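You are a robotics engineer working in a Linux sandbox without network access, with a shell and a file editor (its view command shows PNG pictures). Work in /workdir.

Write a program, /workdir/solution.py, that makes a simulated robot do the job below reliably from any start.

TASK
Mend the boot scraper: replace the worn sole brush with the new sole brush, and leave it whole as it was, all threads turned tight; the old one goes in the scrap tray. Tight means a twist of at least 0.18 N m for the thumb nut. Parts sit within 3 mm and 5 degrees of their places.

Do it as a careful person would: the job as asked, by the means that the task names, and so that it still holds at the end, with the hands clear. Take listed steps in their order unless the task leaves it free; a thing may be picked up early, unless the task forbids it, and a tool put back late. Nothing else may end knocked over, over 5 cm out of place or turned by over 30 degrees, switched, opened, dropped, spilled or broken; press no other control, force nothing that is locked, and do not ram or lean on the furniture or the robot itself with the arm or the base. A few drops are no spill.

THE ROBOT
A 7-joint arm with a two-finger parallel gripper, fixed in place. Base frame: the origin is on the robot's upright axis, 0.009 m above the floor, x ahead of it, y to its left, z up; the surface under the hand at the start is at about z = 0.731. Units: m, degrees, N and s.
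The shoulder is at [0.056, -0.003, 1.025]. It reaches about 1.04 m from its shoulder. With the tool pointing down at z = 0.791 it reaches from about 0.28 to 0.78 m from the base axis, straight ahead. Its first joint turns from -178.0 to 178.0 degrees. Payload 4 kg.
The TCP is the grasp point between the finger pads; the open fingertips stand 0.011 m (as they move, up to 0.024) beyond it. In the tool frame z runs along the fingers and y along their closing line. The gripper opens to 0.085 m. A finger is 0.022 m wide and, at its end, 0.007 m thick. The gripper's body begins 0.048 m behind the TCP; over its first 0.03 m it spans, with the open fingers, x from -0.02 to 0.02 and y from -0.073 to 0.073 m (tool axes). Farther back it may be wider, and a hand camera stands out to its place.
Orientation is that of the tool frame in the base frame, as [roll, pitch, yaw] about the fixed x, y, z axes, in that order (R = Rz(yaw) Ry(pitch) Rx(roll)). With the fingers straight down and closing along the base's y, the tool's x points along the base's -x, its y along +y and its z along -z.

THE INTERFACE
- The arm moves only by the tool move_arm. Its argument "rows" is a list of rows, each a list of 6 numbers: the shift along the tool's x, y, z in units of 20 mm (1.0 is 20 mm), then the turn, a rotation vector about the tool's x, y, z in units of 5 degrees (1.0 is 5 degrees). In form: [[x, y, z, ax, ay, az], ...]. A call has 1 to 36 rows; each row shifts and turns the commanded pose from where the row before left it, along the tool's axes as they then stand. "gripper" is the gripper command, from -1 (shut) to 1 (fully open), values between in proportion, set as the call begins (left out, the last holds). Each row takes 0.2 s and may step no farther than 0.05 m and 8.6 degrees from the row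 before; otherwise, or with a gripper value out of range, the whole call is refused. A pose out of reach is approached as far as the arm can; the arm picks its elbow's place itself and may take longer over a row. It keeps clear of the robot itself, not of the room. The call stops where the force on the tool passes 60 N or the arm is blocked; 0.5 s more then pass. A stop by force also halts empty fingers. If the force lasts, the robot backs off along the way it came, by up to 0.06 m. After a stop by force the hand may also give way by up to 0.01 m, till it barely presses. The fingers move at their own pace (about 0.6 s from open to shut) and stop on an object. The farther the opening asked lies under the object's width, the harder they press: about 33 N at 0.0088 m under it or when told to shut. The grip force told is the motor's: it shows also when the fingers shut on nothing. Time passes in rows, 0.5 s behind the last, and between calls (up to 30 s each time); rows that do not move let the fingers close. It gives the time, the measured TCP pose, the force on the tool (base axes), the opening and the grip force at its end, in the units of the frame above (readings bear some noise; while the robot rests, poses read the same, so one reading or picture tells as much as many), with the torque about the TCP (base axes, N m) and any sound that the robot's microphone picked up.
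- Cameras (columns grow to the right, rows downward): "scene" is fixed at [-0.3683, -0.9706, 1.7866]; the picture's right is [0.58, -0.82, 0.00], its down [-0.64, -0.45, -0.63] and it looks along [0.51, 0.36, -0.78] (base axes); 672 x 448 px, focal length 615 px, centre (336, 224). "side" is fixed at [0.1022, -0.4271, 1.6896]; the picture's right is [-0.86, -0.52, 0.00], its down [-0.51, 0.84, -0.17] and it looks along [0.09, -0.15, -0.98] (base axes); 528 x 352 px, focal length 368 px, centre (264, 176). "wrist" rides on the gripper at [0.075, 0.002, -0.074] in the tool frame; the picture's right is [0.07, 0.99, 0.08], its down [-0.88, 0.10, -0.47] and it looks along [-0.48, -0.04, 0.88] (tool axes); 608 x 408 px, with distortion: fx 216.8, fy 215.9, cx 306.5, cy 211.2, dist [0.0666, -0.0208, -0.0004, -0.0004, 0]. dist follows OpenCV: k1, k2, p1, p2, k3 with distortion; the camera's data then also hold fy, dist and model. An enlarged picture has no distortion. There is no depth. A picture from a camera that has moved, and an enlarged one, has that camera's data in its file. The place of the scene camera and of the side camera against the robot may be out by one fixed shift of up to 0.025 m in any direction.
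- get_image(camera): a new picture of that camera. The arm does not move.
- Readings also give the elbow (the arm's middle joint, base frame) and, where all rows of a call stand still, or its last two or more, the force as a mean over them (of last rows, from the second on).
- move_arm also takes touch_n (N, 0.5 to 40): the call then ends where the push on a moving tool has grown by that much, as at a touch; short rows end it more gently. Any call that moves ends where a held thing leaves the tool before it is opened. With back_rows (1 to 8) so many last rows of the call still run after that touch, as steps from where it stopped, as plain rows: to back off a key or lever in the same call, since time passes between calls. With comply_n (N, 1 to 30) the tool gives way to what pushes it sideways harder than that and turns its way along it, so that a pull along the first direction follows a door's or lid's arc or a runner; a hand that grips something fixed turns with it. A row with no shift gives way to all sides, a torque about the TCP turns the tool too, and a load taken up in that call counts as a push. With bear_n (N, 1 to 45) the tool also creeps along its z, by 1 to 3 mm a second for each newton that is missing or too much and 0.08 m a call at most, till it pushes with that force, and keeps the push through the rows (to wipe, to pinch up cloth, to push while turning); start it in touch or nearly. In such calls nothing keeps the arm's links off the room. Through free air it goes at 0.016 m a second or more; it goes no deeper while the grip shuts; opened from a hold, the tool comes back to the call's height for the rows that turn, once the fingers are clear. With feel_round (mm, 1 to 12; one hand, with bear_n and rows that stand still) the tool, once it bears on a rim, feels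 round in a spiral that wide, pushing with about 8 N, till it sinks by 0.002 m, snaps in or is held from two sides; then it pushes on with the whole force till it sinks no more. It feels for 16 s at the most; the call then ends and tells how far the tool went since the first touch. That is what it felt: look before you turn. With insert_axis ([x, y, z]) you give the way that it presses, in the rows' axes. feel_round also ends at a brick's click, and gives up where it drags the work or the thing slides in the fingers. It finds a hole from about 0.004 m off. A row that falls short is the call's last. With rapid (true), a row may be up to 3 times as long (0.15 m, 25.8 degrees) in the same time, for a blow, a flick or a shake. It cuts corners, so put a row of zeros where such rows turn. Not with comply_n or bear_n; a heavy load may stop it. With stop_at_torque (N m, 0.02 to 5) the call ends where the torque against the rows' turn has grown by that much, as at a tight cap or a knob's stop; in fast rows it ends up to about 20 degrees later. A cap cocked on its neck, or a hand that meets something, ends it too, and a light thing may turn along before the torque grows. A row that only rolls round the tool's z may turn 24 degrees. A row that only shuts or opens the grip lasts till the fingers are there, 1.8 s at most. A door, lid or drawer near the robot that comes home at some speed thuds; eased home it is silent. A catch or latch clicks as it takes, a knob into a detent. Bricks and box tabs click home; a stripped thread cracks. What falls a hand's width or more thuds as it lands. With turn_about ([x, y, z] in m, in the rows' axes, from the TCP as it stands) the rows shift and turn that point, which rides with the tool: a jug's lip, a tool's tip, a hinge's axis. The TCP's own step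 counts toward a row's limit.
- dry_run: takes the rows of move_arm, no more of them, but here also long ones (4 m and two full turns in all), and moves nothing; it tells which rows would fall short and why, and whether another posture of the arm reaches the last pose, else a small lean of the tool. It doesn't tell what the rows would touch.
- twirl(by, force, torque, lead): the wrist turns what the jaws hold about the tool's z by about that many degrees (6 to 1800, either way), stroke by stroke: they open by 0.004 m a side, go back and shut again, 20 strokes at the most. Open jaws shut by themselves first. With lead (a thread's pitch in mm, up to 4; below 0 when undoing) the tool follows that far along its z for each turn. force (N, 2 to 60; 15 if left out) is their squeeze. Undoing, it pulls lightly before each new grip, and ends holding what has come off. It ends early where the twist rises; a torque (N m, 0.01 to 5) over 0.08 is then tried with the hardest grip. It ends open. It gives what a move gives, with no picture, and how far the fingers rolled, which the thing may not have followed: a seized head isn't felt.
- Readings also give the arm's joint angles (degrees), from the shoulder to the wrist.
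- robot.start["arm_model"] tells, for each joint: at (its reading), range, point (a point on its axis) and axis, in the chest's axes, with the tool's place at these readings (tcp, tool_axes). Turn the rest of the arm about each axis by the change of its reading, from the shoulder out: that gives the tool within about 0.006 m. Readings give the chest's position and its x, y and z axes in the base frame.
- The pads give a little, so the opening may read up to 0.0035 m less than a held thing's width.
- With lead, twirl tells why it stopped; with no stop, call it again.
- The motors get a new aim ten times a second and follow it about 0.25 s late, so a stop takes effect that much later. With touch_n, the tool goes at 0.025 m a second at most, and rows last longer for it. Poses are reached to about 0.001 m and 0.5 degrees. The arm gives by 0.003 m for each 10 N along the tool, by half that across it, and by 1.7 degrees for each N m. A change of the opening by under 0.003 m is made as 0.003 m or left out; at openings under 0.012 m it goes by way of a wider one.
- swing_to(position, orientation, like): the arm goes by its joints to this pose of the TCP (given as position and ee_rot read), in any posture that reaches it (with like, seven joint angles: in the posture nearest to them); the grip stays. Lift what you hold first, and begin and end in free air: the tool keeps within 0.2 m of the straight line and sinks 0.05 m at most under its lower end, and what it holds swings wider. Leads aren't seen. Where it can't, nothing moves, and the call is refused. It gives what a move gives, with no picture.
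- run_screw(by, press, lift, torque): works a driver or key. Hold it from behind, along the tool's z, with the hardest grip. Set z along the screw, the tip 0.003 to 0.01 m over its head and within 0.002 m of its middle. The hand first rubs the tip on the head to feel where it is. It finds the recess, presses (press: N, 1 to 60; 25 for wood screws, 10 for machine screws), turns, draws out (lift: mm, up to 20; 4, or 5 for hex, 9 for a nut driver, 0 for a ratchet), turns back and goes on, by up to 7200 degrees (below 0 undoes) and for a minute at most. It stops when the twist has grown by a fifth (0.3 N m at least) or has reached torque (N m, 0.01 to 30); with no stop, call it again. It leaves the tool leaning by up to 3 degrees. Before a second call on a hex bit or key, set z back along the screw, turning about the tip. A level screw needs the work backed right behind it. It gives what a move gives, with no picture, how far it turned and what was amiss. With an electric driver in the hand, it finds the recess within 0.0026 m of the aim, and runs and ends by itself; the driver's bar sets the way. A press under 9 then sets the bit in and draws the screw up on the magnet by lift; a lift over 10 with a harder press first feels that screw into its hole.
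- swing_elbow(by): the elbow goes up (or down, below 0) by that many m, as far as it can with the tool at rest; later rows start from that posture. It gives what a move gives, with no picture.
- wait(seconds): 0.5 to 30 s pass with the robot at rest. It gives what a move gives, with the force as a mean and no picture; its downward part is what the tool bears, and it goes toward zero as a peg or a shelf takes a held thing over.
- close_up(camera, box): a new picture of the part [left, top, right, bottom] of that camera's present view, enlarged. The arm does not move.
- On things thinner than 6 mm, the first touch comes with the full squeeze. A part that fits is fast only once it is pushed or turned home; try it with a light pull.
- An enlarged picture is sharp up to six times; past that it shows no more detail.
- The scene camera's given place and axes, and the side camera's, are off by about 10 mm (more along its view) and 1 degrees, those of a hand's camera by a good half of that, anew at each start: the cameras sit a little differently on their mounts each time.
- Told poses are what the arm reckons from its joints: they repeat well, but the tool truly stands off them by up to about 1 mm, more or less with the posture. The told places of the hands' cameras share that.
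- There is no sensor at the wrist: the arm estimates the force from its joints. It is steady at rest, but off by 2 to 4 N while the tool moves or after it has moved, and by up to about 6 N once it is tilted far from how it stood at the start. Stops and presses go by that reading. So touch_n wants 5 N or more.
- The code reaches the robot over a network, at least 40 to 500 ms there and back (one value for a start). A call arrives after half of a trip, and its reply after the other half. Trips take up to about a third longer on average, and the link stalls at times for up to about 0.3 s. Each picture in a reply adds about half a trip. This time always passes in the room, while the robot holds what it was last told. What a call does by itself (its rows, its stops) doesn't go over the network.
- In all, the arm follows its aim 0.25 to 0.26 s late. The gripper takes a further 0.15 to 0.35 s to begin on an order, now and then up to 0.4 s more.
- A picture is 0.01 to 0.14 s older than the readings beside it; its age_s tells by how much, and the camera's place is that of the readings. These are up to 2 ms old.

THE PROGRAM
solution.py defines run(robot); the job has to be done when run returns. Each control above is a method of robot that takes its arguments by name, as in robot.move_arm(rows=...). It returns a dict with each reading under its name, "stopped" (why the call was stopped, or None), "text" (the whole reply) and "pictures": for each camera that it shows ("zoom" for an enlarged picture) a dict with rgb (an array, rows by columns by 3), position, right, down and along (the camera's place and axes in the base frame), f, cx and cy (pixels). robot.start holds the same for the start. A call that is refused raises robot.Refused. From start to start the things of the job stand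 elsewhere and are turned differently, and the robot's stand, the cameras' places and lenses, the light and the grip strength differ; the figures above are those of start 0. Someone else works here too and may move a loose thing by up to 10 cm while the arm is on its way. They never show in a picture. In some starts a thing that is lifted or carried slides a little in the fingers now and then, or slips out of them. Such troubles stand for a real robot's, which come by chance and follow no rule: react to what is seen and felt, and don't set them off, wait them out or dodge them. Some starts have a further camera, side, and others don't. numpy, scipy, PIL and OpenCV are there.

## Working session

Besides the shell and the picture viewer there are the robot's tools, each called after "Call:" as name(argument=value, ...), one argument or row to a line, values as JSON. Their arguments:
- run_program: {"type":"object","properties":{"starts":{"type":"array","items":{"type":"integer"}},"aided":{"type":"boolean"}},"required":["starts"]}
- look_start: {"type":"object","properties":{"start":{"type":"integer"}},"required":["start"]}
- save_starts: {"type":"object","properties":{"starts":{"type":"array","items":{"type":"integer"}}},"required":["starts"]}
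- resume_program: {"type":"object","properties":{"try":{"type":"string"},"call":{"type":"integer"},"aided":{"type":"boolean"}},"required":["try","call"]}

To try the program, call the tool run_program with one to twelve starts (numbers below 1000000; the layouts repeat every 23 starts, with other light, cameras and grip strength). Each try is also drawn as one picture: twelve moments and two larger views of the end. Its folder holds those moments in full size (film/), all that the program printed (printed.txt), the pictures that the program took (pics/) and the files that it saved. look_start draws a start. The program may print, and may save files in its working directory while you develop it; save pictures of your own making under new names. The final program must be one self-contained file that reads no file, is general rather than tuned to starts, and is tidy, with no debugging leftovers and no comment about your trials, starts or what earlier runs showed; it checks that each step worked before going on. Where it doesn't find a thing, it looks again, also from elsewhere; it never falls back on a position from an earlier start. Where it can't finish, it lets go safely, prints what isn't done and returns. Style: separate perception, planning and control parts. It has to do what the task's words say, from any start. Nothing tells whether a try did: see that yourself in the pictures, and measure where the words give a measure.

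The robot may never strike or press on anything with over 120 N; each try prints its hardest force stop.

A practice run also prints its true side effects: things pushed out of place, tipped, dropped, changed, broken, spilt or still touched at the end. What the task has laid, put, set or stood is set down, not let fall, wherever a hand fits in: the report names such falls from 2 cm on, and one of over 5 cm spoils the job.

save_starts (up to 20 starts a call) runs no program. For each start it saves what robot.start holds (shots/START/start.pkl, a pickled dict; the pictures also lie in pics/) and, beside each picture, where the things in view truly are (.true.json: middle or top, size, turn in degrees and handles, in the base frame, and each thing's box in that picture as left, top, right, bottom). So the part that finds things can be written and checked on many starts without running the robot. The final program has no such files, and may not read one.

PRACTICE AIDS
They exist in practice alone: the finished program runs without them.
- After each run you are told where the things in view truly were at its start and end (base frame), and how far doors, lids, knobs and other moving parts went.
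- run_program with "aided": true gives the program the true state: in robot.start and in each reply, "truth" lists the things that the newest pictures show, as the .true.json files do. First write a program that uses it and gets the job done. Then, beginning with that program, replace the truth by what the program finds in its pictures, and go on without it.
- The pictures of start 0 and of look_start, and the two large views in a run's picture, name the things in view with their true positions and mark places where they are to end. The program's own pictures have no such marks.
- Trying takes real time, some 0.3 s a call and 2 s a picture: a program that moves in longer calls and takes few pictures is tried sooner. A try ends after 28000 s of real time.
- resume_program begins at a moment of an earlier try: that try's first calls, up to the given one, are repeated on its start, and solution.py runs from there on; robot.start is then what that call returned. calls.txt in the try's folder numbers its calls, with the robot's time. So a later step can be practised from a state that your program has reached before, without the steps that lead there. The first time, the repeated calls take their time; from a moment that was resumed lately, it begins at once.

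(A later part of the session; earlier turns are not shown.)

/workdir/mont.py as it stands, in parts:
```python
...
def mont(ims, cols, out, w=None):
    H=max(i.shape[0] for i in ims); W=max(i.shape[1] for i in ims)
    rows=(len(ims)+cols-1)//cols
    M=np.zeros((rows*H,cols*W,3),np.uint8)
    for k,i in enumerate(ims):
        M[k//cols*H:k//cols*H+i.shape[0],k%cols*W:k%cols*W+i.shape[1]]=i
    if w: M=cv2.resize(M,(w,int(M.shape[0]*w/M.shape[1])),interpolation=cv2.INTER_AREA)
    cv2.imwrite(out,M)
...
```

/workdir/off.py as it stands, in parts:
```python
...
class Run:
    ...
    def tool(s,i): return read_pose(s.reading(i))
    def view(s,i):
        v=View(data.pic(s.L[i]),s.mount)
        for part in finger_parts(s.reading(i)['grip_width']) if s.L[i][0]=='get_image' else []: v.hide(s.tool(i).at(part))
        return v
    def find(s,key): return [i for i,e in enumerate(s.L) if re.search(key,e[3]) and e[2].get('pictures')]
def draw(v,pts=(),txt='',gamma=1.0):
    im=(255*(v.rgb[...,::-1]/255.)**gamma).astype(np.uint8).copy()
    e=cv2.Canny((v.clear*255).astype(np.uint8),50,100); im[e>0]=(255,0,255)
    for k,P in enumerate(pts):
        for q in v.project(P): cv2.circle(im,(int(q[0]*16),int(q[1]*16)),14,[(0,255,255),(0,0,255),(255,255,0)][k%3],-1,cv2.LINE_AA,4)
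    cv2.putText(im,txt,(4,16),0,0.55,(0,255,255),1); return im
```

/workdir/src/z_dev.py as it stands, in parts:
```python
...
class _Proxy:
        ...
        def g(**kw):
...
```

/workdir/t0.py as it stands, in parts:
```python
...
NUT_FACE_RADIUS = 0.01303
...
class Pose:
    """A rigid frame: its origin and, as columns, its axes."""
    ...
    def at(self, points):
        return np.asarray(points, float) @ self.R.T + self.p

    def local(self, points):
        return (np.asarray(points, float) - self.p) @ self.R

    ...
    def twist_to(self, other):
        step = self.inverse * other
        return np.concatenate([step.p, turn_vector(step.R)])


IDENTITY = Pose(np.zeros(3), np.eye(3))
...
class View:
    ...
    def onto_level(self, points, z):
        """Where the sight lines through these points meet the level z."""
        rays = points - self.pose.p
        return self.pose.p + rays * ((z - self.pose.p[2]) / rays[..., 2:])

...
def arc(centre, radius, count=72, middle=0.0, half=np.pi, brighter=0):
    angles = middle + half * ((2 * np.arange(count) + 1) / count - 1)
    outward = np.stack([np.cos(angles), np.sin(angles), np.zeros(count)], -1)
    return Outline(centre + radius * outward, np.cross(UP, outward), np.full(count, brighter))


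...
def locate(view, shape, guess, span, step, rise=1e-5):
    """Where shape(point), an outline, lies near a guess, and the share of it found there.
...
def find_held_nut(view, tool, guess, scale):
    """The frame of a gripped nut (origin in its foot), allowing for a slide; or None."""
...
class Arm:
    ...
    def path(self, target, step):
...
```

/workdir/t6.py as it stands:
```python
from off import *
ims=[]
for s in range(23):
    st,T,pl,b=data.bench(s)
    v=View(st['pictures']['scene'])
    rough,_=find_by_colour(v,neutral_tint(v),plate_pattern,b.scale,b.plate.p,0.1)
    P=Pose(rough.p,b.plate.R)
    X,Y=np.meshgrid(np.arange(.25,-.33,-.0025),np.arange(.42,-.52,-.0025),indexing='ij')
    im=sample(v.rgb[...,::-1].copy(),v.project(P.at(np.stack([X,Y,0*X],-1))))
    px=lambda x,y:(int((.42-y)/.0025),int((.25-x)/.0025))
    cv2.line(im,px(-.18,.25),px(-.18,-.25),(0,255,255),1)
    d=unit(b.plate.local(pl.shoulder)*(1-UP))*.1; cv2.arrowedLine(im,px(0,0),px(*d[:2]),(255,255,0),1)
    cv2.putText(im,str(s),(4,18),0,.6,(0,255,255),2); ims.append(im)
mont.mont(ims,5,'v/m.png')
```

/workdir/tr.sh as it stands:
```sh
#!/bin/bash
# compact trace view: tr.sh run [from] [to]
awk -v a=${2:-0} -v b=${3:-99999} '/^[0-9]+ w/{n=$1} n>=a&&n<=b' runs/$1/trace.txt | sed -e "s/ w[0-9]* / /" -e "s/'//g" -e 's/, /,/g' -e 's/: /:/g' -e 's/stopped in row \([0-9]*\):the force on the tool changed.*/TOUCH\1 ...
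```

View /workdir/v/a.png

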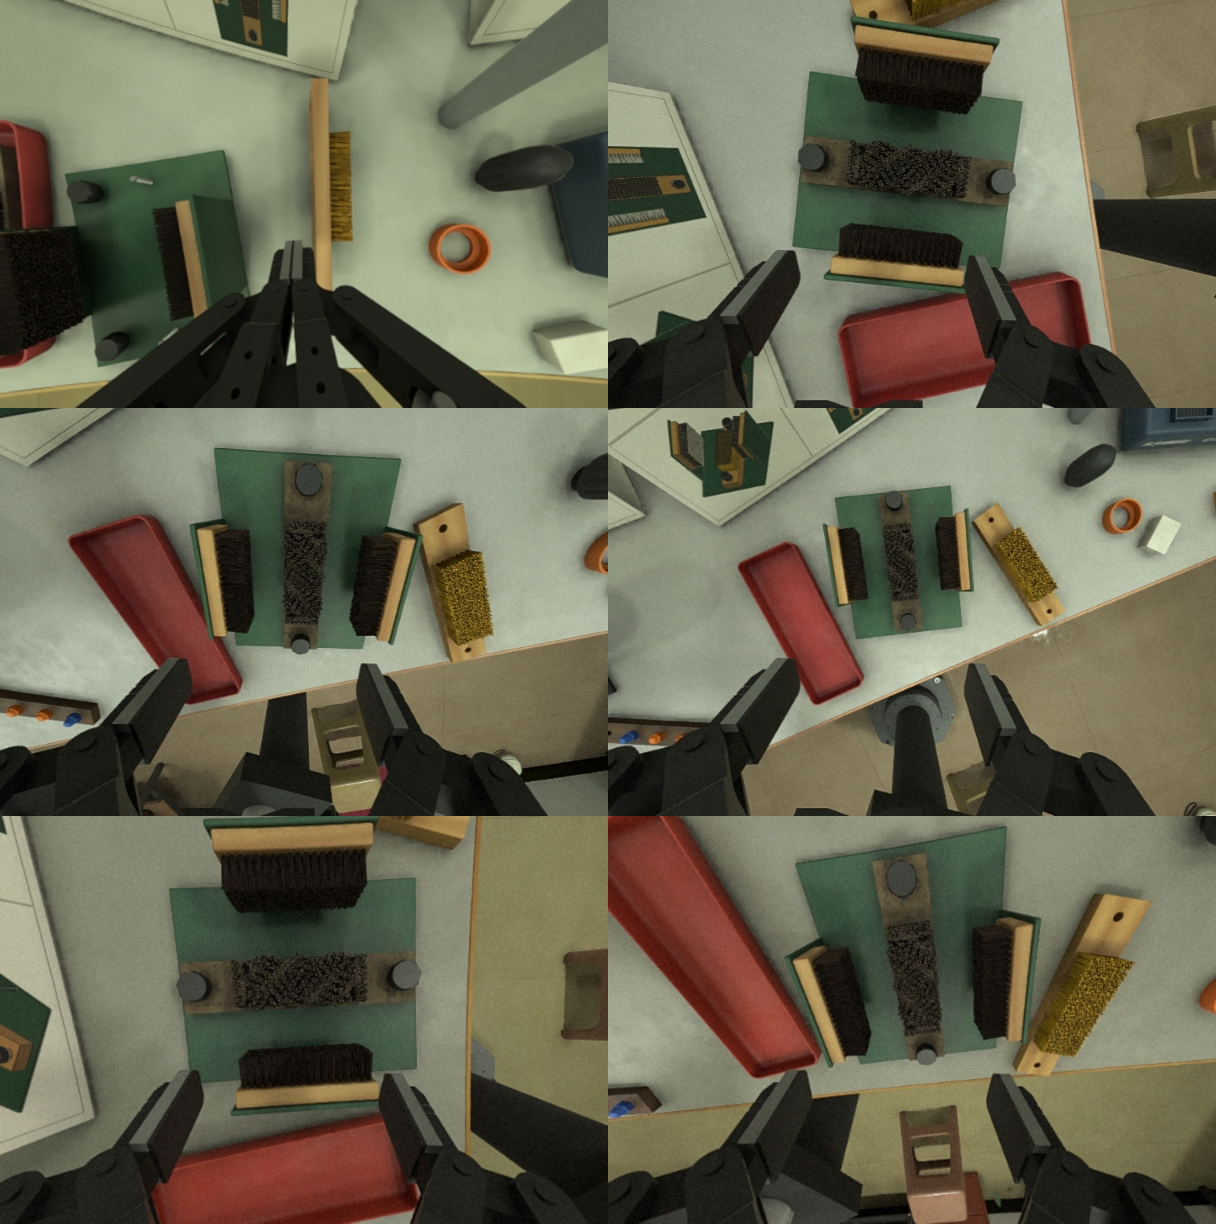

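```bash
cd /workdir && cat > /tmp/v.py <<'EOF'
import sys; sys.path.insert(0,'/workdir')
from off import *
for s in (0,1,3,4,7,10,11,19):
    print('--',s)
    for l in open(f'runs/010_start{s}/trace.txt'):
        m=re.findall(r'P(\[.*?\]) r(\[.*?\])',l)
        P=[Pose(np.array(eval(a)),Rotation.from_euler('xyz',eval(b),degrees=True).as_matrix()) for a,b in m]
        if l.startswith('## worn') and len(P)==2:
            t=P[1].twist_to(P[0]); print('worn',np.round(t[:3]*1000,1),np.round(np.degrees(t[3:]),1))
        elif l.startswith('## in hand') and len(P)==2:
            t=P[1].twist_to(IDENTITY); print('new',np.round(t[:3]*1000,1),np.round(np.degrees(t[3:]),1))
        elif l.startswith(('## in tray','## seated','## parked','## bore at')): print(l.strip()[:100])
EOF
python3 /tmp/v.py; python3 t6.py; ls v
```

```text
-- 0
## parked 0.0033
## parked 0.0017
worn [-0.8  0.3  0. ] [-0.1  0.2 -0.5]
worn [-0.7  0.4  0.8] [-0.1  0.2 -0.5]
worn [-0.6  0.2  0.1] [-0.2  0.2 -0.5]
## in tray -0.0005
## bore at grip None
-- 1
## parked 0.0032
## parked 0.0033
worn [0.3 0.3 0.4] [ 0.  -0.3  0.3]
worn [0.4 0.1 0.3] [ 0.1 -0.3  0.3]
worn [0.2 0.2 0.1] [ 0.2 -0.3  0.4]
## in tray -0.0
## bore at grip None
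new [-0.1  9.9 -2.4] [0.4 0.2 1.6]
new [-0.   0.4  0.2] [ 0.2 -0.3 -0. ]
new [-0.2 -0.3 -0.2] [-0.4  0.1 -0. ]
## seated 0.0234 P[0.0001, -0.0003, 0.0219] r[0.21, 2.14, -0.14]
-- 3
## parked 0.0018
## parked 0.0
worn [ 0.8 -0.4 -0.6] [-0.2  0.1  0.2]
worn [ 0.4  0.1 -0.8] [-0.1  0.1  0.1]
worn [ 0.6 -0.4 -0.3] [-0.1  0.1  0.1]
## in tray 0.0003
## bore at grip [0.0796, -0.652, 0.7632]
new [ 0.4 -0.3 -0.6] [-0.  -0.1  0.3]
new [-0.   0.3  0.4] [0.  0.1 0.1]
new [ 0.1  0.2 -0.1] [ 0. -0. -0.]
## seated -0.0001 P[0.0001, -0.0003, -0.0002] r[0.03, -0.01, -0.11]
-- 4
## parked 0.0035
## parked 0.0009
worn [-0.1  0.4 -0.2] [0.  0.1 0.1]
worn [-0.3  0.2 -0.1] [0.  0.1 0.1]
worn [0.1 0.4 0.1] [0.  0.1 0.2]
## in tray 0.0002
## bore at grip [0.1595, -0.7128, 0.7566]
-- 7
## parked 0.0006
## parked 0.002
worn [-0.   0.1 -0. ] [ 0.  -0.  -0.2]
worn [0.4 0.2 0. ] [ 0.  -0.1 -0.2]
-- 10
## parked 0.0016
## parked 0.0011
worn [-0.2  0.5 -0.5] [ 0.1 -0.  -0. ]
worn [-0.   0.9 -0.3] [ 0.1  0.  -0. ]
worn [-0.3  0.7 -0.5] [ 0.1 -0.  -0. ]
## in tray 0.0007
## bore at grip [0.3765, -0.7349, 0.7463]
-- 11
## parked 0.0018
## parked 0.0025
worn [ 0.9  0.2 -0.3] [ 0.2 -0.1 -0.1]
worn [ 1.1 -0.1  0.2] [ 0.1 -0.1 -0.1]
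worn [0.4 0.  0.3] [ 0.1 -0.  -0.1]
## in tray 0.0004
## bore at grip None
new [-0.2  0.5  0.3] [-0.1  0.1 -0.1]
new [0.2 0.1 0.1] [0.  0.1 0. ]
new [-0.1 -0.1 -0.1] [-0.1  0.  -0.1]
## seated 0.0004 P[0.0004, -0.0004, 0.0003] r[0.06, -0.01, -0.14]
-- 19
## parked 0.0015
## parked 0.0023
worn [0.2 0.  0. ] [ 0.1 -0.2  0.1]
worn [-0.   0.4  0.3] [ 0.2 -0.2  0.1]
worn [-0.1  0.3  0.2] [ 0.1 -0.2  0.1]
## in tray -0.0
## bore at grip [0.1302, -0.691, 0.7612]
new [ -2.3   2.5 -14.5] [ 6.9 11.9  0.3]
new [-0.4  0.3  0.3] [0.3 0.4 0.1]
new [ 0.3 -0.  -0.1] [ 0.  -0.  -0.1]
## seated -0.0003 P[0.0002, 0.0005, -0.0006] r[0.06, 0.05, 0.05]
a.png
b.png
m.png
```

```bash
cd /workdir && cat t6.py t4.py; ls -la v; python3 t4.py
```

```text
from off import *
ims=[]
for s in range(23):
    st,T,pl,b=data.bench(s)
    v=View(st['pictures']['scene'])
    rough,_=find_by_colour(v,neutral_tint(v),plate_pattern,b.scale,b.plate.p,0.1)
    P=Pose(rough.p,b.plate.R)
    X,Y=np.meshgrid(np.arange(.25,-.33,-.0025),np.arange(.42,-.52,-.0025),indexing='ij')
    im=sample(v.rgb[...,::-1].copy(),v.project(P.at(np.stack([X,Y,0*X],-1))))
    px=lambda x,y:(int((.42-y)/.0025),int((.25-x)/.0025))
    cv2.line(im,px(-.18,.25),px(-.18,-.25),(0,255,255),1)
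    d=unit(b.plate.local(pl.shoulder)*(1-UP))*.1; cv2.arrowedLine(im,px(0,0),px(*d[:2]),(255,255,0),1)
    cv2.putText(im,str(s),(4,18),0,.6,(0,255,255),2); ims.append(im)
mont.mont(ims,5,'v/m.png')
from t0 import *; import data,time
for s in range(23):
    st,T=data.load(s); pl=Planner(st); b=Bench()
    def P(n):
        t=data.get(T,n)[0]; return pl.outward(Pose.level(*t['centre'][:2],t['foot_top_z'][0],np.radians(t['yaw']+90)))
    T=T+[dict(t,centre=t["top"],foot_top_z=[t["top"][2]-.004]) for t in T if "top" in t]
    b.plate=P('boot scraper'); b.tray=P('scrap tray'); b.new_brush=P('new sole brush'); b.scale=data.get(T,'boot scraper')[0]['size'][1]/.26
    t0=time.time()
    sh=pl.scraper_shift(b); o='%2d sh %s'%(s,np.round(sh@b.plate.R*1000)[:2])
    b.plate=b.plate.shifted(sh)
    if sh.any():
        rim=b.block(b.plate,PLATE_HALF,PLATE_THICK).points; o+=' gaps %.3f %.3f'%(b.block(b.tray,TRAY_HALF,TRAY_HEIGHT).gap(rim),b.brush_blocks(b.new_brush)[0].gap(rim))
    for e in (NEAR,FAR):
        g=pl.parking_grip(b,e); o+=' | park y%+.2f yaw%4.0f gap%3.0f sp%3.0f'%(b.plate.local(g.p)[1],np.degrees(wrap(g.yaw-b.plate.yaw)),1000*min(w.gap(g.at(hand_points(.046))) for w in b.walls()),1000*pl.spare(g))
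    for pp in (b.tray,b.new_brush):
        g=pl.brush_grip(b,[b.seat,pp]); tip=g.at([0,0,.0215])
        o+=' | lean%3.0f x%4.0f roll%2.0f'%(np.degrees(np.arcsin(g.R[0,2])),tip[0]*1000,np.degrees(np.arcsin(g.R[2,1])))
        for q in (b.seat,pp): o+=' g%3.0f s%3.0f'%(1000*min(w.gap((q*g).at(hand_points(.068))) for w in b.walls()),1000*pl.spare(q*g))
    print(o,'%.1f'%(time.time()-t0))
total 9404
drwxr-xr-x 2 agent agent    4096 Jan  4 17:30 .
drwxr-xr-x 8 agent agent    4096 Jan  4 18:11 ..
-rw-r--r-- 1 agent agent 2254688 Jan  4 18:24 a.png
-rw-r--r-- 1 agent agent 4759721 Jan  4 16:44 b.png
-rw-r--r-- 1 agent agent 2597397 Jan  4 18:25 m.png
 0 sh [0. 0.] | park y+0.07 yaw-138 gap  9 sp273 | park y+0.07 yaw -42 gap  9 sp 92 | lean 20 x -62 roll 0 g 10 s310 g 67 s435 | lean 25 x -62 roll 0 g 14 s332 g 58 s118 0.3
 1 sh [0. 0.] | park y+0.07 yaw-150 gap 10 sp277 | park y-0.07 yaw  30 gap 10 sp 51 | lean 25 x -62 roll 0 g 13 s316 g 35 s429 | lean 25 x -62 roll 0 g 13 s316 g 16 s156 0.3
 2 sh [0. 0.] | park y+0.07 yaw-136 gap  9 sp249 | park y+0.07 yaw -43 gap  9 sp 59 | lean 25 x -62 roll 0 g 14 s333 g 38 s365 | lean 25 x -62 roll 0 g 14 s333 g 42 s200 0.3
 3 sh [0. 0.] | park y+0.07 yaw-145 gap  9 sp207 | park y+0.07 yaw -35 gap  9 sp 51 | lean 25 x -62 roll 0 g 14 s234 g 33 s339 | lean 25 x -62 roll 0 g 14 s234 g 53 s159 0.3
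 4 sh [0. 0.] | park y+0.07 yaw-146 gap  9 sp211 | park y+0.07 yaw -33 gap 10 sp 43 | lean 25 x -62 roll 0 g 14 s259 g 23 s323 | lean 25 x -62 roll-3 g 13 s248 g 11 s 85 0.3
 5 sh [0. 0.] | park y+0.07 yaw-137 gap 10 sp264 | park y-0.07 yaw  44 gap 10 sp 28 | lean 25 x -62 roll 0 g 13 s323 g 16 s397 | lean 25 x -62 roll 0 g 13 s323 g 38 s229 0.3
 6 sh [0. 0.] | park y+0.07 yaw-137 gap 11 sp274 | park y-0.07 yaw  42 gap 11 sp 39 | lean 25 x -62 roll 0 g 12 s341 g 47 s431 | lean 25 x -62 roll 0 g 12 s341 g 54 s133 0.3
 7 sh [-65. -11.] gaps 0.007 0.020 | park y-0.07 yaw 137 gap 10 sp202 | park y+0.07 yaw -42 gap 10 sp 33 | lean 25 x -62 roll 0 g 14 s323 g 21 s348 | lean 25 x -62 roll 0 g 14 s323 g 80 s123 0.3
 8 sh [0. 0.] | park y+0.07 yaw-136 gap 10 sp245 | park y-0.07 yaw  44 gap 10 sp 12 | lean 25 x -62 roll 0 g 13 s242 g 60 s401 | lean 25 x -62 roll 0 g 13 s242 g 37 s 51 0.3
 9 sh [0. 0.] | park y+0.07 yaw-139 gap 10 sp242 | park y+0.07 yaw -45 gap  9 sp 52 | lean 25 x -62 roll 0 g 14 s321 g 68 s383 | lean 25 x -62 roll 0 g 14 s321 g 37 s136 0.3
10 sh [0. 0.] | park y+0.06 yaw-176 gap 19 sp155 | park y+0.06 yaw  -6 gap 18 sp 72 | lean 25 x -62 roll 0 g 13 s118 g114 s370 | lean 30 x -62 roll 9 g 12 s166 g105 s 15 0.3
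11 sh [0. 0.] | park y+0.07 yaw-146 gap  9 sp270 | park y+0.07 yaw -31 gap 10 sp111 | lean 30 x -62 roll 0 g 13 s324 g  9 s424 | lean 25 x -62 roll 0 g 13 s307 g 11 s156 0.3
12 sh [-50.   0.] gaps 0.030 0.048 | park y+0.07 yaw-135 gap  9 sp231 | park y+0.07 yaw -42 gap 10 sp 54 | lean 25 x -62 roll 0 g 13 s274 g 17 s349 | lean 25 x -62 roll 0 g 13 s274 g 79 s105 0.3
13 sh [0. 0.] | park y-0.07 yaw 148 gap  9 sp293 | park y-0.07 yaw  32 gap 10 sp108 | lean 25 x -62 roll 0 g 13 s394 g 34 s271 | lean 25 x -62 roll 0 g 13 s394 g 87 s249 0.3
14 sh [-18.  -0.] gaps 0.026 0.029 | park y+0.07 yaw-136 gap 10 sp232 | park y+0.07 yaw -44 gap 10 sp 36 | lean 25 x -62 roll 0 g 13 s322 g 64 s400 | lean 25 x -62 roll 0 g 13 s322 g108 s 99 0.3
15 sh [0. 0.] | park y+0.07 yaw-136 gap 10 sp270 | park y-0.07 yaw  43 gap 10 sp 89 | lean 25 x -62 roll 0 g 13 s388 g 57 s265 | lean 25 x -62 roll 0 g 13 s388 g 42 s224 0.3
16 sh [0. 0.] | park y+0.07 yaw-141 gap  9 sp195 | park y+0.07 yaw -37 gap  9 sp 69 | lean 25 x -62 roll 0 g 14 s186 g 81 s379 | lean 25 x -62 roll 0 g 14 s186 g 20 s 60 0.3
17 sh [0. 0.] | park y+0.07 yaw-138 gap  9 sp237 | park y+0.07 yaw -41 gap  9 sp 46 | lean 25 x -62 roll 0 g 14 s326 g 61 s386 | lean 25 x -62 roll 0 g 14 s326 g 35 s174 0.3
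18 sh [-14.  -0.] gaps 0.050 0.060 | park y+0.07 yaw-148 gap  9 sp214 | park y+0.07 yaw -33 gap  9 sp 59 | lean 25 x -62 roll 0 g 13 s248 g 79 s426 | lean 25 x -62 roll 0 g 13 s248 g 97 s 94 0.3
19 sh [0. 0.] | park y+0.07 yaw-145 gap  9 sp218 | park y+0.07 yaw -36 gap  9 sp 56 | lean 25 x -62 roll 0 g 14 s257 g 29 s343 | lean 25 x -62 roll-9 g 12 s221 g 10 s 85 0.3
20 sh [0. 0.] | park y+0.07 yaw-144 gap  9 sp139 | park y-0.07 yaw  34 gap  9 sp120 | lean 25 x -62 roll 0 g 14 s247 g 28 s 68 | lean 25 x -62 roll 0 g 14 s247 g 60 s299 0.3
21 sh [0. 0.] | park y+0.07 yaw-138 gap 10 sp247 | park y+0.07 yaw -42 gap 10 sp 80 | lean 25 x -62 roll 0 g 13 s272 g 44 s393 | lean 25 x -62 roll 0 g 13 s272 g 38 s115 0.3
22 sh [0. 0.] | park y+0.07 yaw-137 gap 10 sp281 | park y-0.07 yaw  42 gap 11 sp 40 | lean 25 x -62 roll 0 g 13 s318 g 62 s452 | lean 25 x -62 roll 0 g 13 s318 g 67 s126 0.3
```

View /workdir/v/a.png

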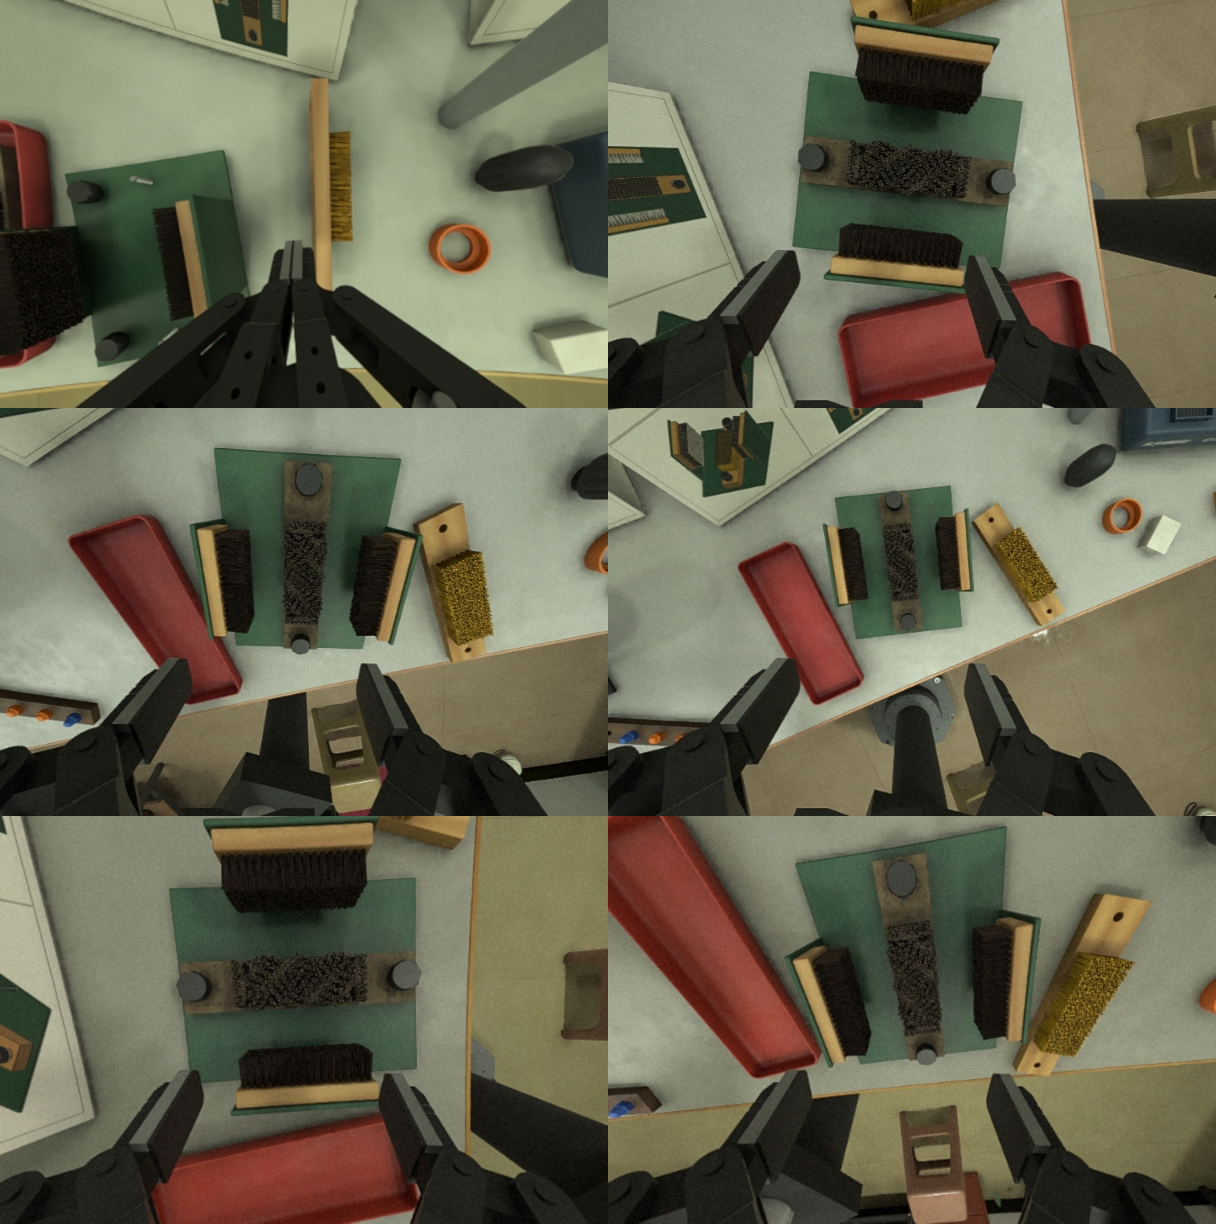

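View /workdir/v/m.png

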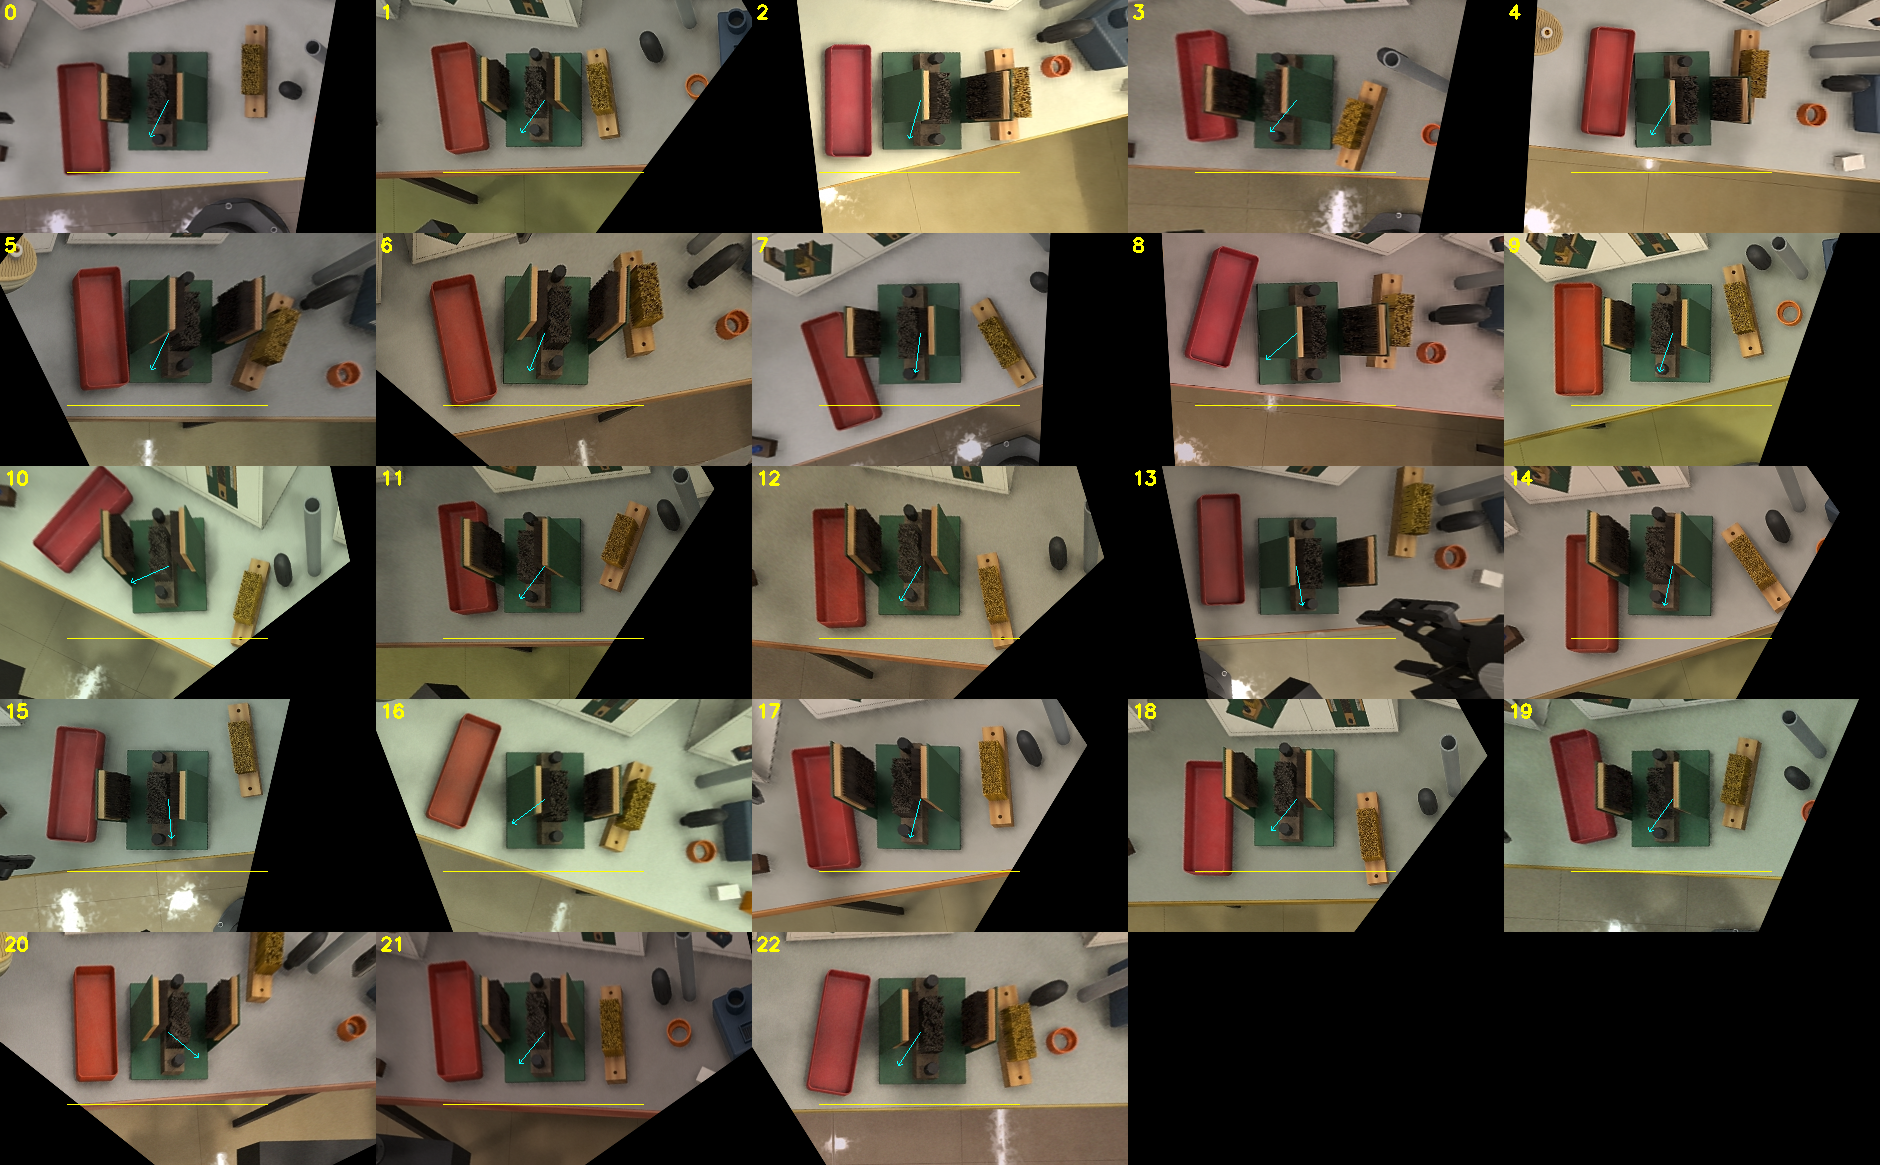

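```bash
cd /workdir && ./tr.sh 010_start19 125 | tail -22; ./tr.sh 010_start3 125 | head -75
```

```text
## seated -0.0003 P[0.0002,0.0005,-0.0006] r[0.06,0.05,0.05]
132 set_opening {rows:1,gripper:0.6} t716.6 [0.2109,-0.5461,0.7824] [-177.7,-37.5,-35.3] F[-1.32,-0.79,1.92] w0.0684 g0.1 
133 look
## released P[0.0003,0.0005,-0.0006] r[-0.05,0.02,0.09]
134 release/set_opening {rows:1,gripper:0.6} t718.4 [0.2109,-0.5461,0.7824] [-177.7,-37.5,-35.3] F[-1.26,-0.81,1.95] w0.0684 g0.0 
135 release/rise {rows:7} t720.7 [0.211,-0.5461,0.8223] [-177.7,-37.5,-35.3] F[-1.6,0.5,0.8] w0.0684 g0.1 
136 check_plate/fly/travel/rise {rows:5} t722.6 [0.2116,-0.5459,0.8949] [-177.7,-37.5,-35.3] F[-0.8,-0.1,1.3] w0.0684 g0.0 
137 check_plate/fly/travel {rows:8} t725.1 [0.2432,-0.5458,0.9127] [-180.0,-19.9,-69.8] F[-0.2,-2.2,1.0] w0.0684 g0.0 
138 check_plate/look
## update_plate P[0.2743,-0.5896,0.7441] r[0.0,0.0,-34.0] 0.5799 P[0.2743,-0.5896,0.7441] r[0.0,0.0,-34.66]
139 reach_round_nut/fly/travel {rows:7,gripper:0.082} t728.1 [0.3898,-0.5881,0.8931] [179.8,-0.2,-70.6] F[0.0,-0.8,0.9] w0.0464 g0.0 
140 reach_round_nut/fly/travel {rows:6} t730.2 [0.3897,-0.5889,0.8152] [179.7,0.2,-70.6] F[-0.8,-0.5,1.5] w0.0464 g0.1 
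141 reach_round_nut/nut_top/zoom
## nut top [0.3902,-0.5885,0.7706] [0.39,-0.588,0.7706]
142 reach_round_nut {rows:2} t732.2 [0.3903,-0.5878,0.8003] [179.7,0.2,-70.6] F[-0.4,-0.1,1.1] w0.0464 g0.1 
143 reach_round_nut/creep {rows:7,touch_n:8} t734.5 [0.39,-0.5875,0.7794] [179.7,0.2,-70.6] F[-1.2,-0.8,2.8] w0.0464 g0.1 
144 grip_nut/grip/set_opening {rows:1,gripper:-1.0} t736.5 [0.3898,-0.5882,0.7799] [-179.8,-0.1,-71.0] F[-0.54,-1.04,2.61] w0.0262 g31.9 
145 grip_nut/grip {rows:1} t737.5 [0.3899,-0.5882,0.7799] [-179.8,-0.2,-71.0] F[-0.35,-1.43,3.54] w0.0262 g31.9 
146 nut_top/zoom
   TRUE thumb nut [0.391,-0.589,0.762] y155.0 t0 [0.752,0.771]
## nut top [0.39,-0.588,0.7706] None
Could not screw the far thumb nut tight:the thumb nut is not where it should be
125 seat_new_brush {rows:2} t537.5 [0.2269,-0.5607,0.8128] [-179.7,-24.8,-30.9] F[-0.7,-2.2,-1.4] w0.0493 g36.2 
126 look
   TRUE new sole brush [0.288,-0.597,0.806] y-121.0 t0 [0.785,0.827]
## in hand P[-0.0004,0.0003,0.0313] r[0.27,0.12,-0.31] P[-0.0001,-0.0002,0.0001] r[-0.01,0.02,0.01]
127 bore/zoom
   TRUE new sole brush [0.288,-0.597,0.806] y-121.0 t0 [0.785,0.828]
   TRUE scrap tray [0.422,-0.429,0.75] y-112.0 tNone None
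## bore [0.2048,-0.5479,0.8023] [0.2051,-0.548,0.8023]
128 seat_new_brush {rows:1} t539.8 [0.2266,-0.5619,0.8107] [-179.8,-25.1,-30.3] F[-1.2,-1.9,-1.8] w0.0493 g36.8 
129 touch_down {rows:9,touch_n:7} t542.4 [0.227,-0.5612,0.7849] [-179.8,-24.9,-30.7] F[-1.5,-1.2,-0.9] w0.0493 g37.4 
130 touch_down {rows:14,touch_n:6} t545.0 [0.2273,-0.5618,0.7812] [-179.9,-25.0,-30.6] F[-1.6,-0.3,1.8] w0.0493 g36.8 TOUCH8
131 look
   TRUE new sole brush [0.288,-0.598,0.775] y-120.0 t0 [0.754,0.796]
   TRUE thumb nut [0.24,-0.493,0.764] y80.0 t0 [0.754,0.773]
   TRUE worn sole brush [0.422,-0.431,0.771] y-111.0 t0 [0.75,0.792]
## seated -0.0001 P[0.0001,-0.0003,-0.0002] r[0.03,-0.01,-0.11]
132 set_opening {rows:1,gripper:0.6} t546.9 [0.2272,-0.5617,0.7812] [-179.9,-25.0,-30.6] F[-1.31,-0.52,0.63] w0.0684 g0.0 
133 look
   TRUE boot scraper [0.289,-0.597,0.794] y-120.0 t0 [0.747,0.841]
## released P[0.0001,-0.0004,-0.0001] r[0.06,-0.02,-0.05]
134 release/set_opening {rows:1,gripper:0.6} t548.5 [0.2272,-0.5617,0.7812] [-179.9,-25.0,-30.6] F[-1.26,-0.61,0.6] w0.0684 g0.1 
135 release/rise {rows:7} t550.8 [0.2268,-0.5618,0.8216] [-179.9,-25.0,-30.6] F[-1.6,-1.6,-0.3] w0.0684 g0.0 
136 check_plate/fly/travel/rise {rows:5} t552.7 [0.2271,-0.5618,0.8965] [-179.9,-25.0,-30.6] F[-0.7,-3.1,-0.6] w0.0684 g0.0 
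137 check_plate/fly/travel {rows:8} t555.1 [0.2792,-0.5493,0.9154] [179.9,-20.2,-68.9] F[-1.5,-2.8,-0.4] w0.0684 g0.1 
138 check_plate/look
## update_plate P[0.2888,-0.5975,0.7461] r[0.0,0.0,-30.0] 0.6698 P[0.2889,-0.5973,0.7461] r[0.0,0.0,-30.08]
139 reach_round_nut/fly/travel {rows:6,gripper:0.082} t557.8 [0.4037,-0.5868,0.8956] [180.0,0.0,-64.5] F[0.0,-1.1,-0.1] w0.0464 g0.0 
140 reach_round_nut/fly/travel {rows:6} t559.9 [0.4042,-0.5874,0.8168] [180.0,0.0,-64.5] F[-0.8,-1.6,-0.8] w0.0464 g0.1 
141 reach_round_nut/nut_top/zoom
## nut top [0.4042,-0.5873,0.7727] [0.4043,-0.587,0.7727]
142 reach_round_nut {rows:2} t561.6 [0.4041,-0.5867,0.8022] [180.0,0.0,-64.5] F[0.7,-0.8,0.6] w0.0464 g0.1 
143 reach_round_nut/creep {rows:7,touch_n:8} t563.8 [0.4044,-0.5869,0.7808] [180.0,0.0,-64.5] F[-0.3,0.1,0.5] w0.0464 g0.1 
144 grip_nut/grip/set_opening {rows:1,gripper:-1.0} t565.4 [0.4042,-0.5869,0.7818] [180.0,0.0,-64.5] F[-0.32,0.28,0.58] w0.0263 g37.1 
145 grip_nut/grip {rows:1} t566.5 [0.4042,-0.5869,0.7818] [180.0,0.0,-64.5] F[-0.2,0.36,0.64] w0.0263 g36.9 
146 nut_top/zoom
## nut top [0.4043,-0.587,0.7727] [0.4044,-0.5872,0.7727]
## in hand P[0.0004,-0.0,0.0091] r[-180.0,0.0,0.0]
147 held_nut/zoom
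## held nut P[0.0008,0.0,0.0277] r[180.0,0.02,0.0]
148 rise {rows:8} t570.1 [0.404,-0.5868,0.8335] [180.0,0.0,-64.5] F[0.2,-0.2,-1.4] w0.0263 g37.3 
149 refit_nut {rows:8} t572.5 [0.3694,-0.6522,0.8326] [180.0,0.0,-64.6] F[-0.4,-0.2,0.6] w0.0263 g36.2 
150 refit_nut {rows:24} t578.1 [0.37,-0.6528,0.8335] [-179.7,-0.3,85.5] F[-0.7,-1.2,0.6] w0.0263 g36.4 
151 stud_tip/zoom
   TRUE thumb nut [0.37,-0.652,0.815] y-80.0 t1 [0.806,0.825]
## stud tip [0.3729,-0.646,0.7798] [0.3722,-0.6452,0.7798]
152 refit_nut {rows:6} t580.6 [0.3723,-0.6459,0.8141] [179.9,0.1,86.0] F[-0.6,0.0,0.5] w0.0263 g36.9 
153 held_nut/zoom
   TRUE thumb nut [0.372,-0.645,0.796] y-79.0 t0 [0.787,0.806]
## held nut P[0.0004,0.0002,0.0275] r[180.0,0.02,0.0]
154 touch_down {rows:17,touch_n:6} t584.4 [0.3722,-0.6461,0.8045] [179.9,0.0,86.0] F[-0.3,-1.4,0.6] w0.0263 g37.4 TOUCH12
## on stud -0.0033 [-0.0,-0.0005,-0.0033]
155 held_nut/zoom
   TRUE thumb nut [0.372,-0.646,0.786] y-79.0 t0 [0.777,0.796]
## held nut P[0.0003,-0.0001,0.0276] r[180.0,-0.13,0.0]
156 press_and_turn {rows:33,bear_n:5,stop_at_torque:0.4} t592.3 [0.3723,-0.646,0.8045] [-179.8,0.2,86.0] F[-0.15,-0.85,4.74] w0.0263 g37.0 
157 press_and_turn {rows:33,bear_n:5,stop_at_torque:0.4} t601.5 [0.3726,-0.6457,0.8035] [-179.9,0.2,146.1] F[1.9,-3.0,5.0] w0.0263 g36.3 
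## sank 0.001
158 refit_nut {rows:11,touch_n:9} t604.5 [0.3725,-0.6457,0.8035] [179.8,0.4,145.9] F[1.9,-5.2,0.1] w0.0263 g36.6 
## pulled 0.0
159 press_and_turn {rows:33,bear_n:2,stop_at_torque:0.4} t612.0 [0.3725,-0.6457,0.8034] [179.7,0.4,145.9] F[1.83,-3.91,1.71] w0.0263 g36.8 
160 twirl twirl {by:1800,lead:1.2,force:20,torque:0.3} t672.1 [0.3723,-0.6459,0.8012] [179.6,0.3,135.8] F[-1.16,0.26,-1.33] w0.0407 g0.1  EXTRA [fingers rolled:730.0,strokes:5]
161 twirl twirl {by:1800,lead:1.2,force:20,torque:0.3} t733.4 [0.3724,-0.6454,0.7987] [179.9,0.6,135.7] F[0.04,0.0,-0.42] w0.0407 g0.1  EXTRA [fingers rolled:720.0,strokes:5]
162 twirl twirl {by:1800,lead:1.2,force:20,torque:0.3} t756.9 [0.3723,-0.6457,0.799] [-179.9,-0.1,-130.4] F[-0.02,-0.96,-0.79] w0.0407 g0.0 the twist at the wrist rose to the torque asked for EXTRA [fingers rol
163 twirl twirl {by:90,lead:1.2,force:20,torque:0.3} t769.3 [0.3721,-0.6459,0.7991] [-179.9,-0.1,-131.3] F[0.78,-0.25,0.06] w0.0407 g0.1 the twist at the wrist rose to the torque asked for EXTRA [fingers rolled
164 release/set_opening {rows:1,gripper:0.082} t770.7 [0.3725,-0.646,0.7993] [-179.9,-0.1,-131.3] F[1.63,-0.56,-0.11] w0.0457 g0.1 
165 release/rise {rows:7} t772.9 [0.3718,-0.6459,0.8391] [180.0,-0.1,-131.3] F[-1.0,-1.2,0.7] w0.0457 g0.1 
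166 nut_top/zoom
   TRUE thumb nut [0.372,-0.646,0.78] y-117.0 t0 [0.771,0.79]
   TRUE scrap tray [0.422,-0.429,0.75] y-112.0 tNone None
## nut top [0.3729,-0.646,0.7897] [0.3724,-0.6454,0.7897]
## tight [-0.0005,0.0006,0.0]
167 check_plate/fly/travel/rise {rows:2} t775.4 [0.3684,-0.6375,0.8961] [-179.9,-0.1,-131.3] F[0.3,0.8,0.2] w0.0457 g0.0 
168 check_plate/fly/travel {rows:12} t778.6 [0.2798,-0.5483,0.9154] [180.0,-20.3,-69.3] F[-1.1,-2.5,0.5] w0.0457 g0.1 
169 check_plate/look
   TRUE new sole brush [0.288,-0.598,0.775] y-120.0 t0 [0.754,0.796]
```

```bash
cd /workdir && cat > /tmp/v.py <<'EOF'
import sys; sys.path.insert(0,'/workdir')
from off import *
ims=[]
for r in ('010_start19','010_start11','010_start3'):
    R=Run(r)
    for i in R.find('refit_nut/nut_top/zoom')[:1]:
        v=R.view(i); T=R.tool(i); g=T.at([0,0,.009])
        for rise in (1e-5,.004):
            p,sh=locate(v,lambda p:arc(p,R.scale*NUT_FACE_RADIUS,90),g,.005,.0005,rise); print(r,rise,np.round(T.local(p)*1000,1),np.round(T.local(v.onto_level(p,g[2]))*1000,1),sh)
        n=find_held_nut(v,T,g,R.scale); print('  held',n and np.round((T.inverse*n).p*1000,1))
        ims.append(draw(v,[arc(g,R.scale*NUT_FACE_RADIUS,40).points,arc(p,R.scale*NUT_FACE_RADIUS,40).points],r,.6))
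    i=R.find('seat_new_brush/bore/zoom')[0]; ims.append(draw(R.view(i),[],r,.8))
mont.mont(ims,2,'v/a.png')
EOF
python3 /tmp/v.py
```

```text
010_start19 1e-05 [-1.  -0.2  9. ] [-1.  -0.2  9. ] 0.5
010_start19 0.004 [-0.2 -0.4  8. ] [-1.  -0.3  9. ] 1.0
  held [-0.1 -0.4 26.8]
010_start11 1e-05 [ 0.8 -0.3  9. ] [ 0.8 -0.3  9. ] 0.9666666666666667
010_start11 0.004 [ 0.9 -0.3  9. ] [ 0.8 -0.3  9. ] 0.9666666666666667
  held [ 0.9 -0.3 27.7]
010_start3 1e-05 [0.5 0.  9. ] [0.5 0.  9. ] 0.9111111111111111
010_start3 0.004 [0.7 0.  8.8] [0.5 0.  9. ] 0.9444444444444444
  held [ 0.8  0.  27.7]
```

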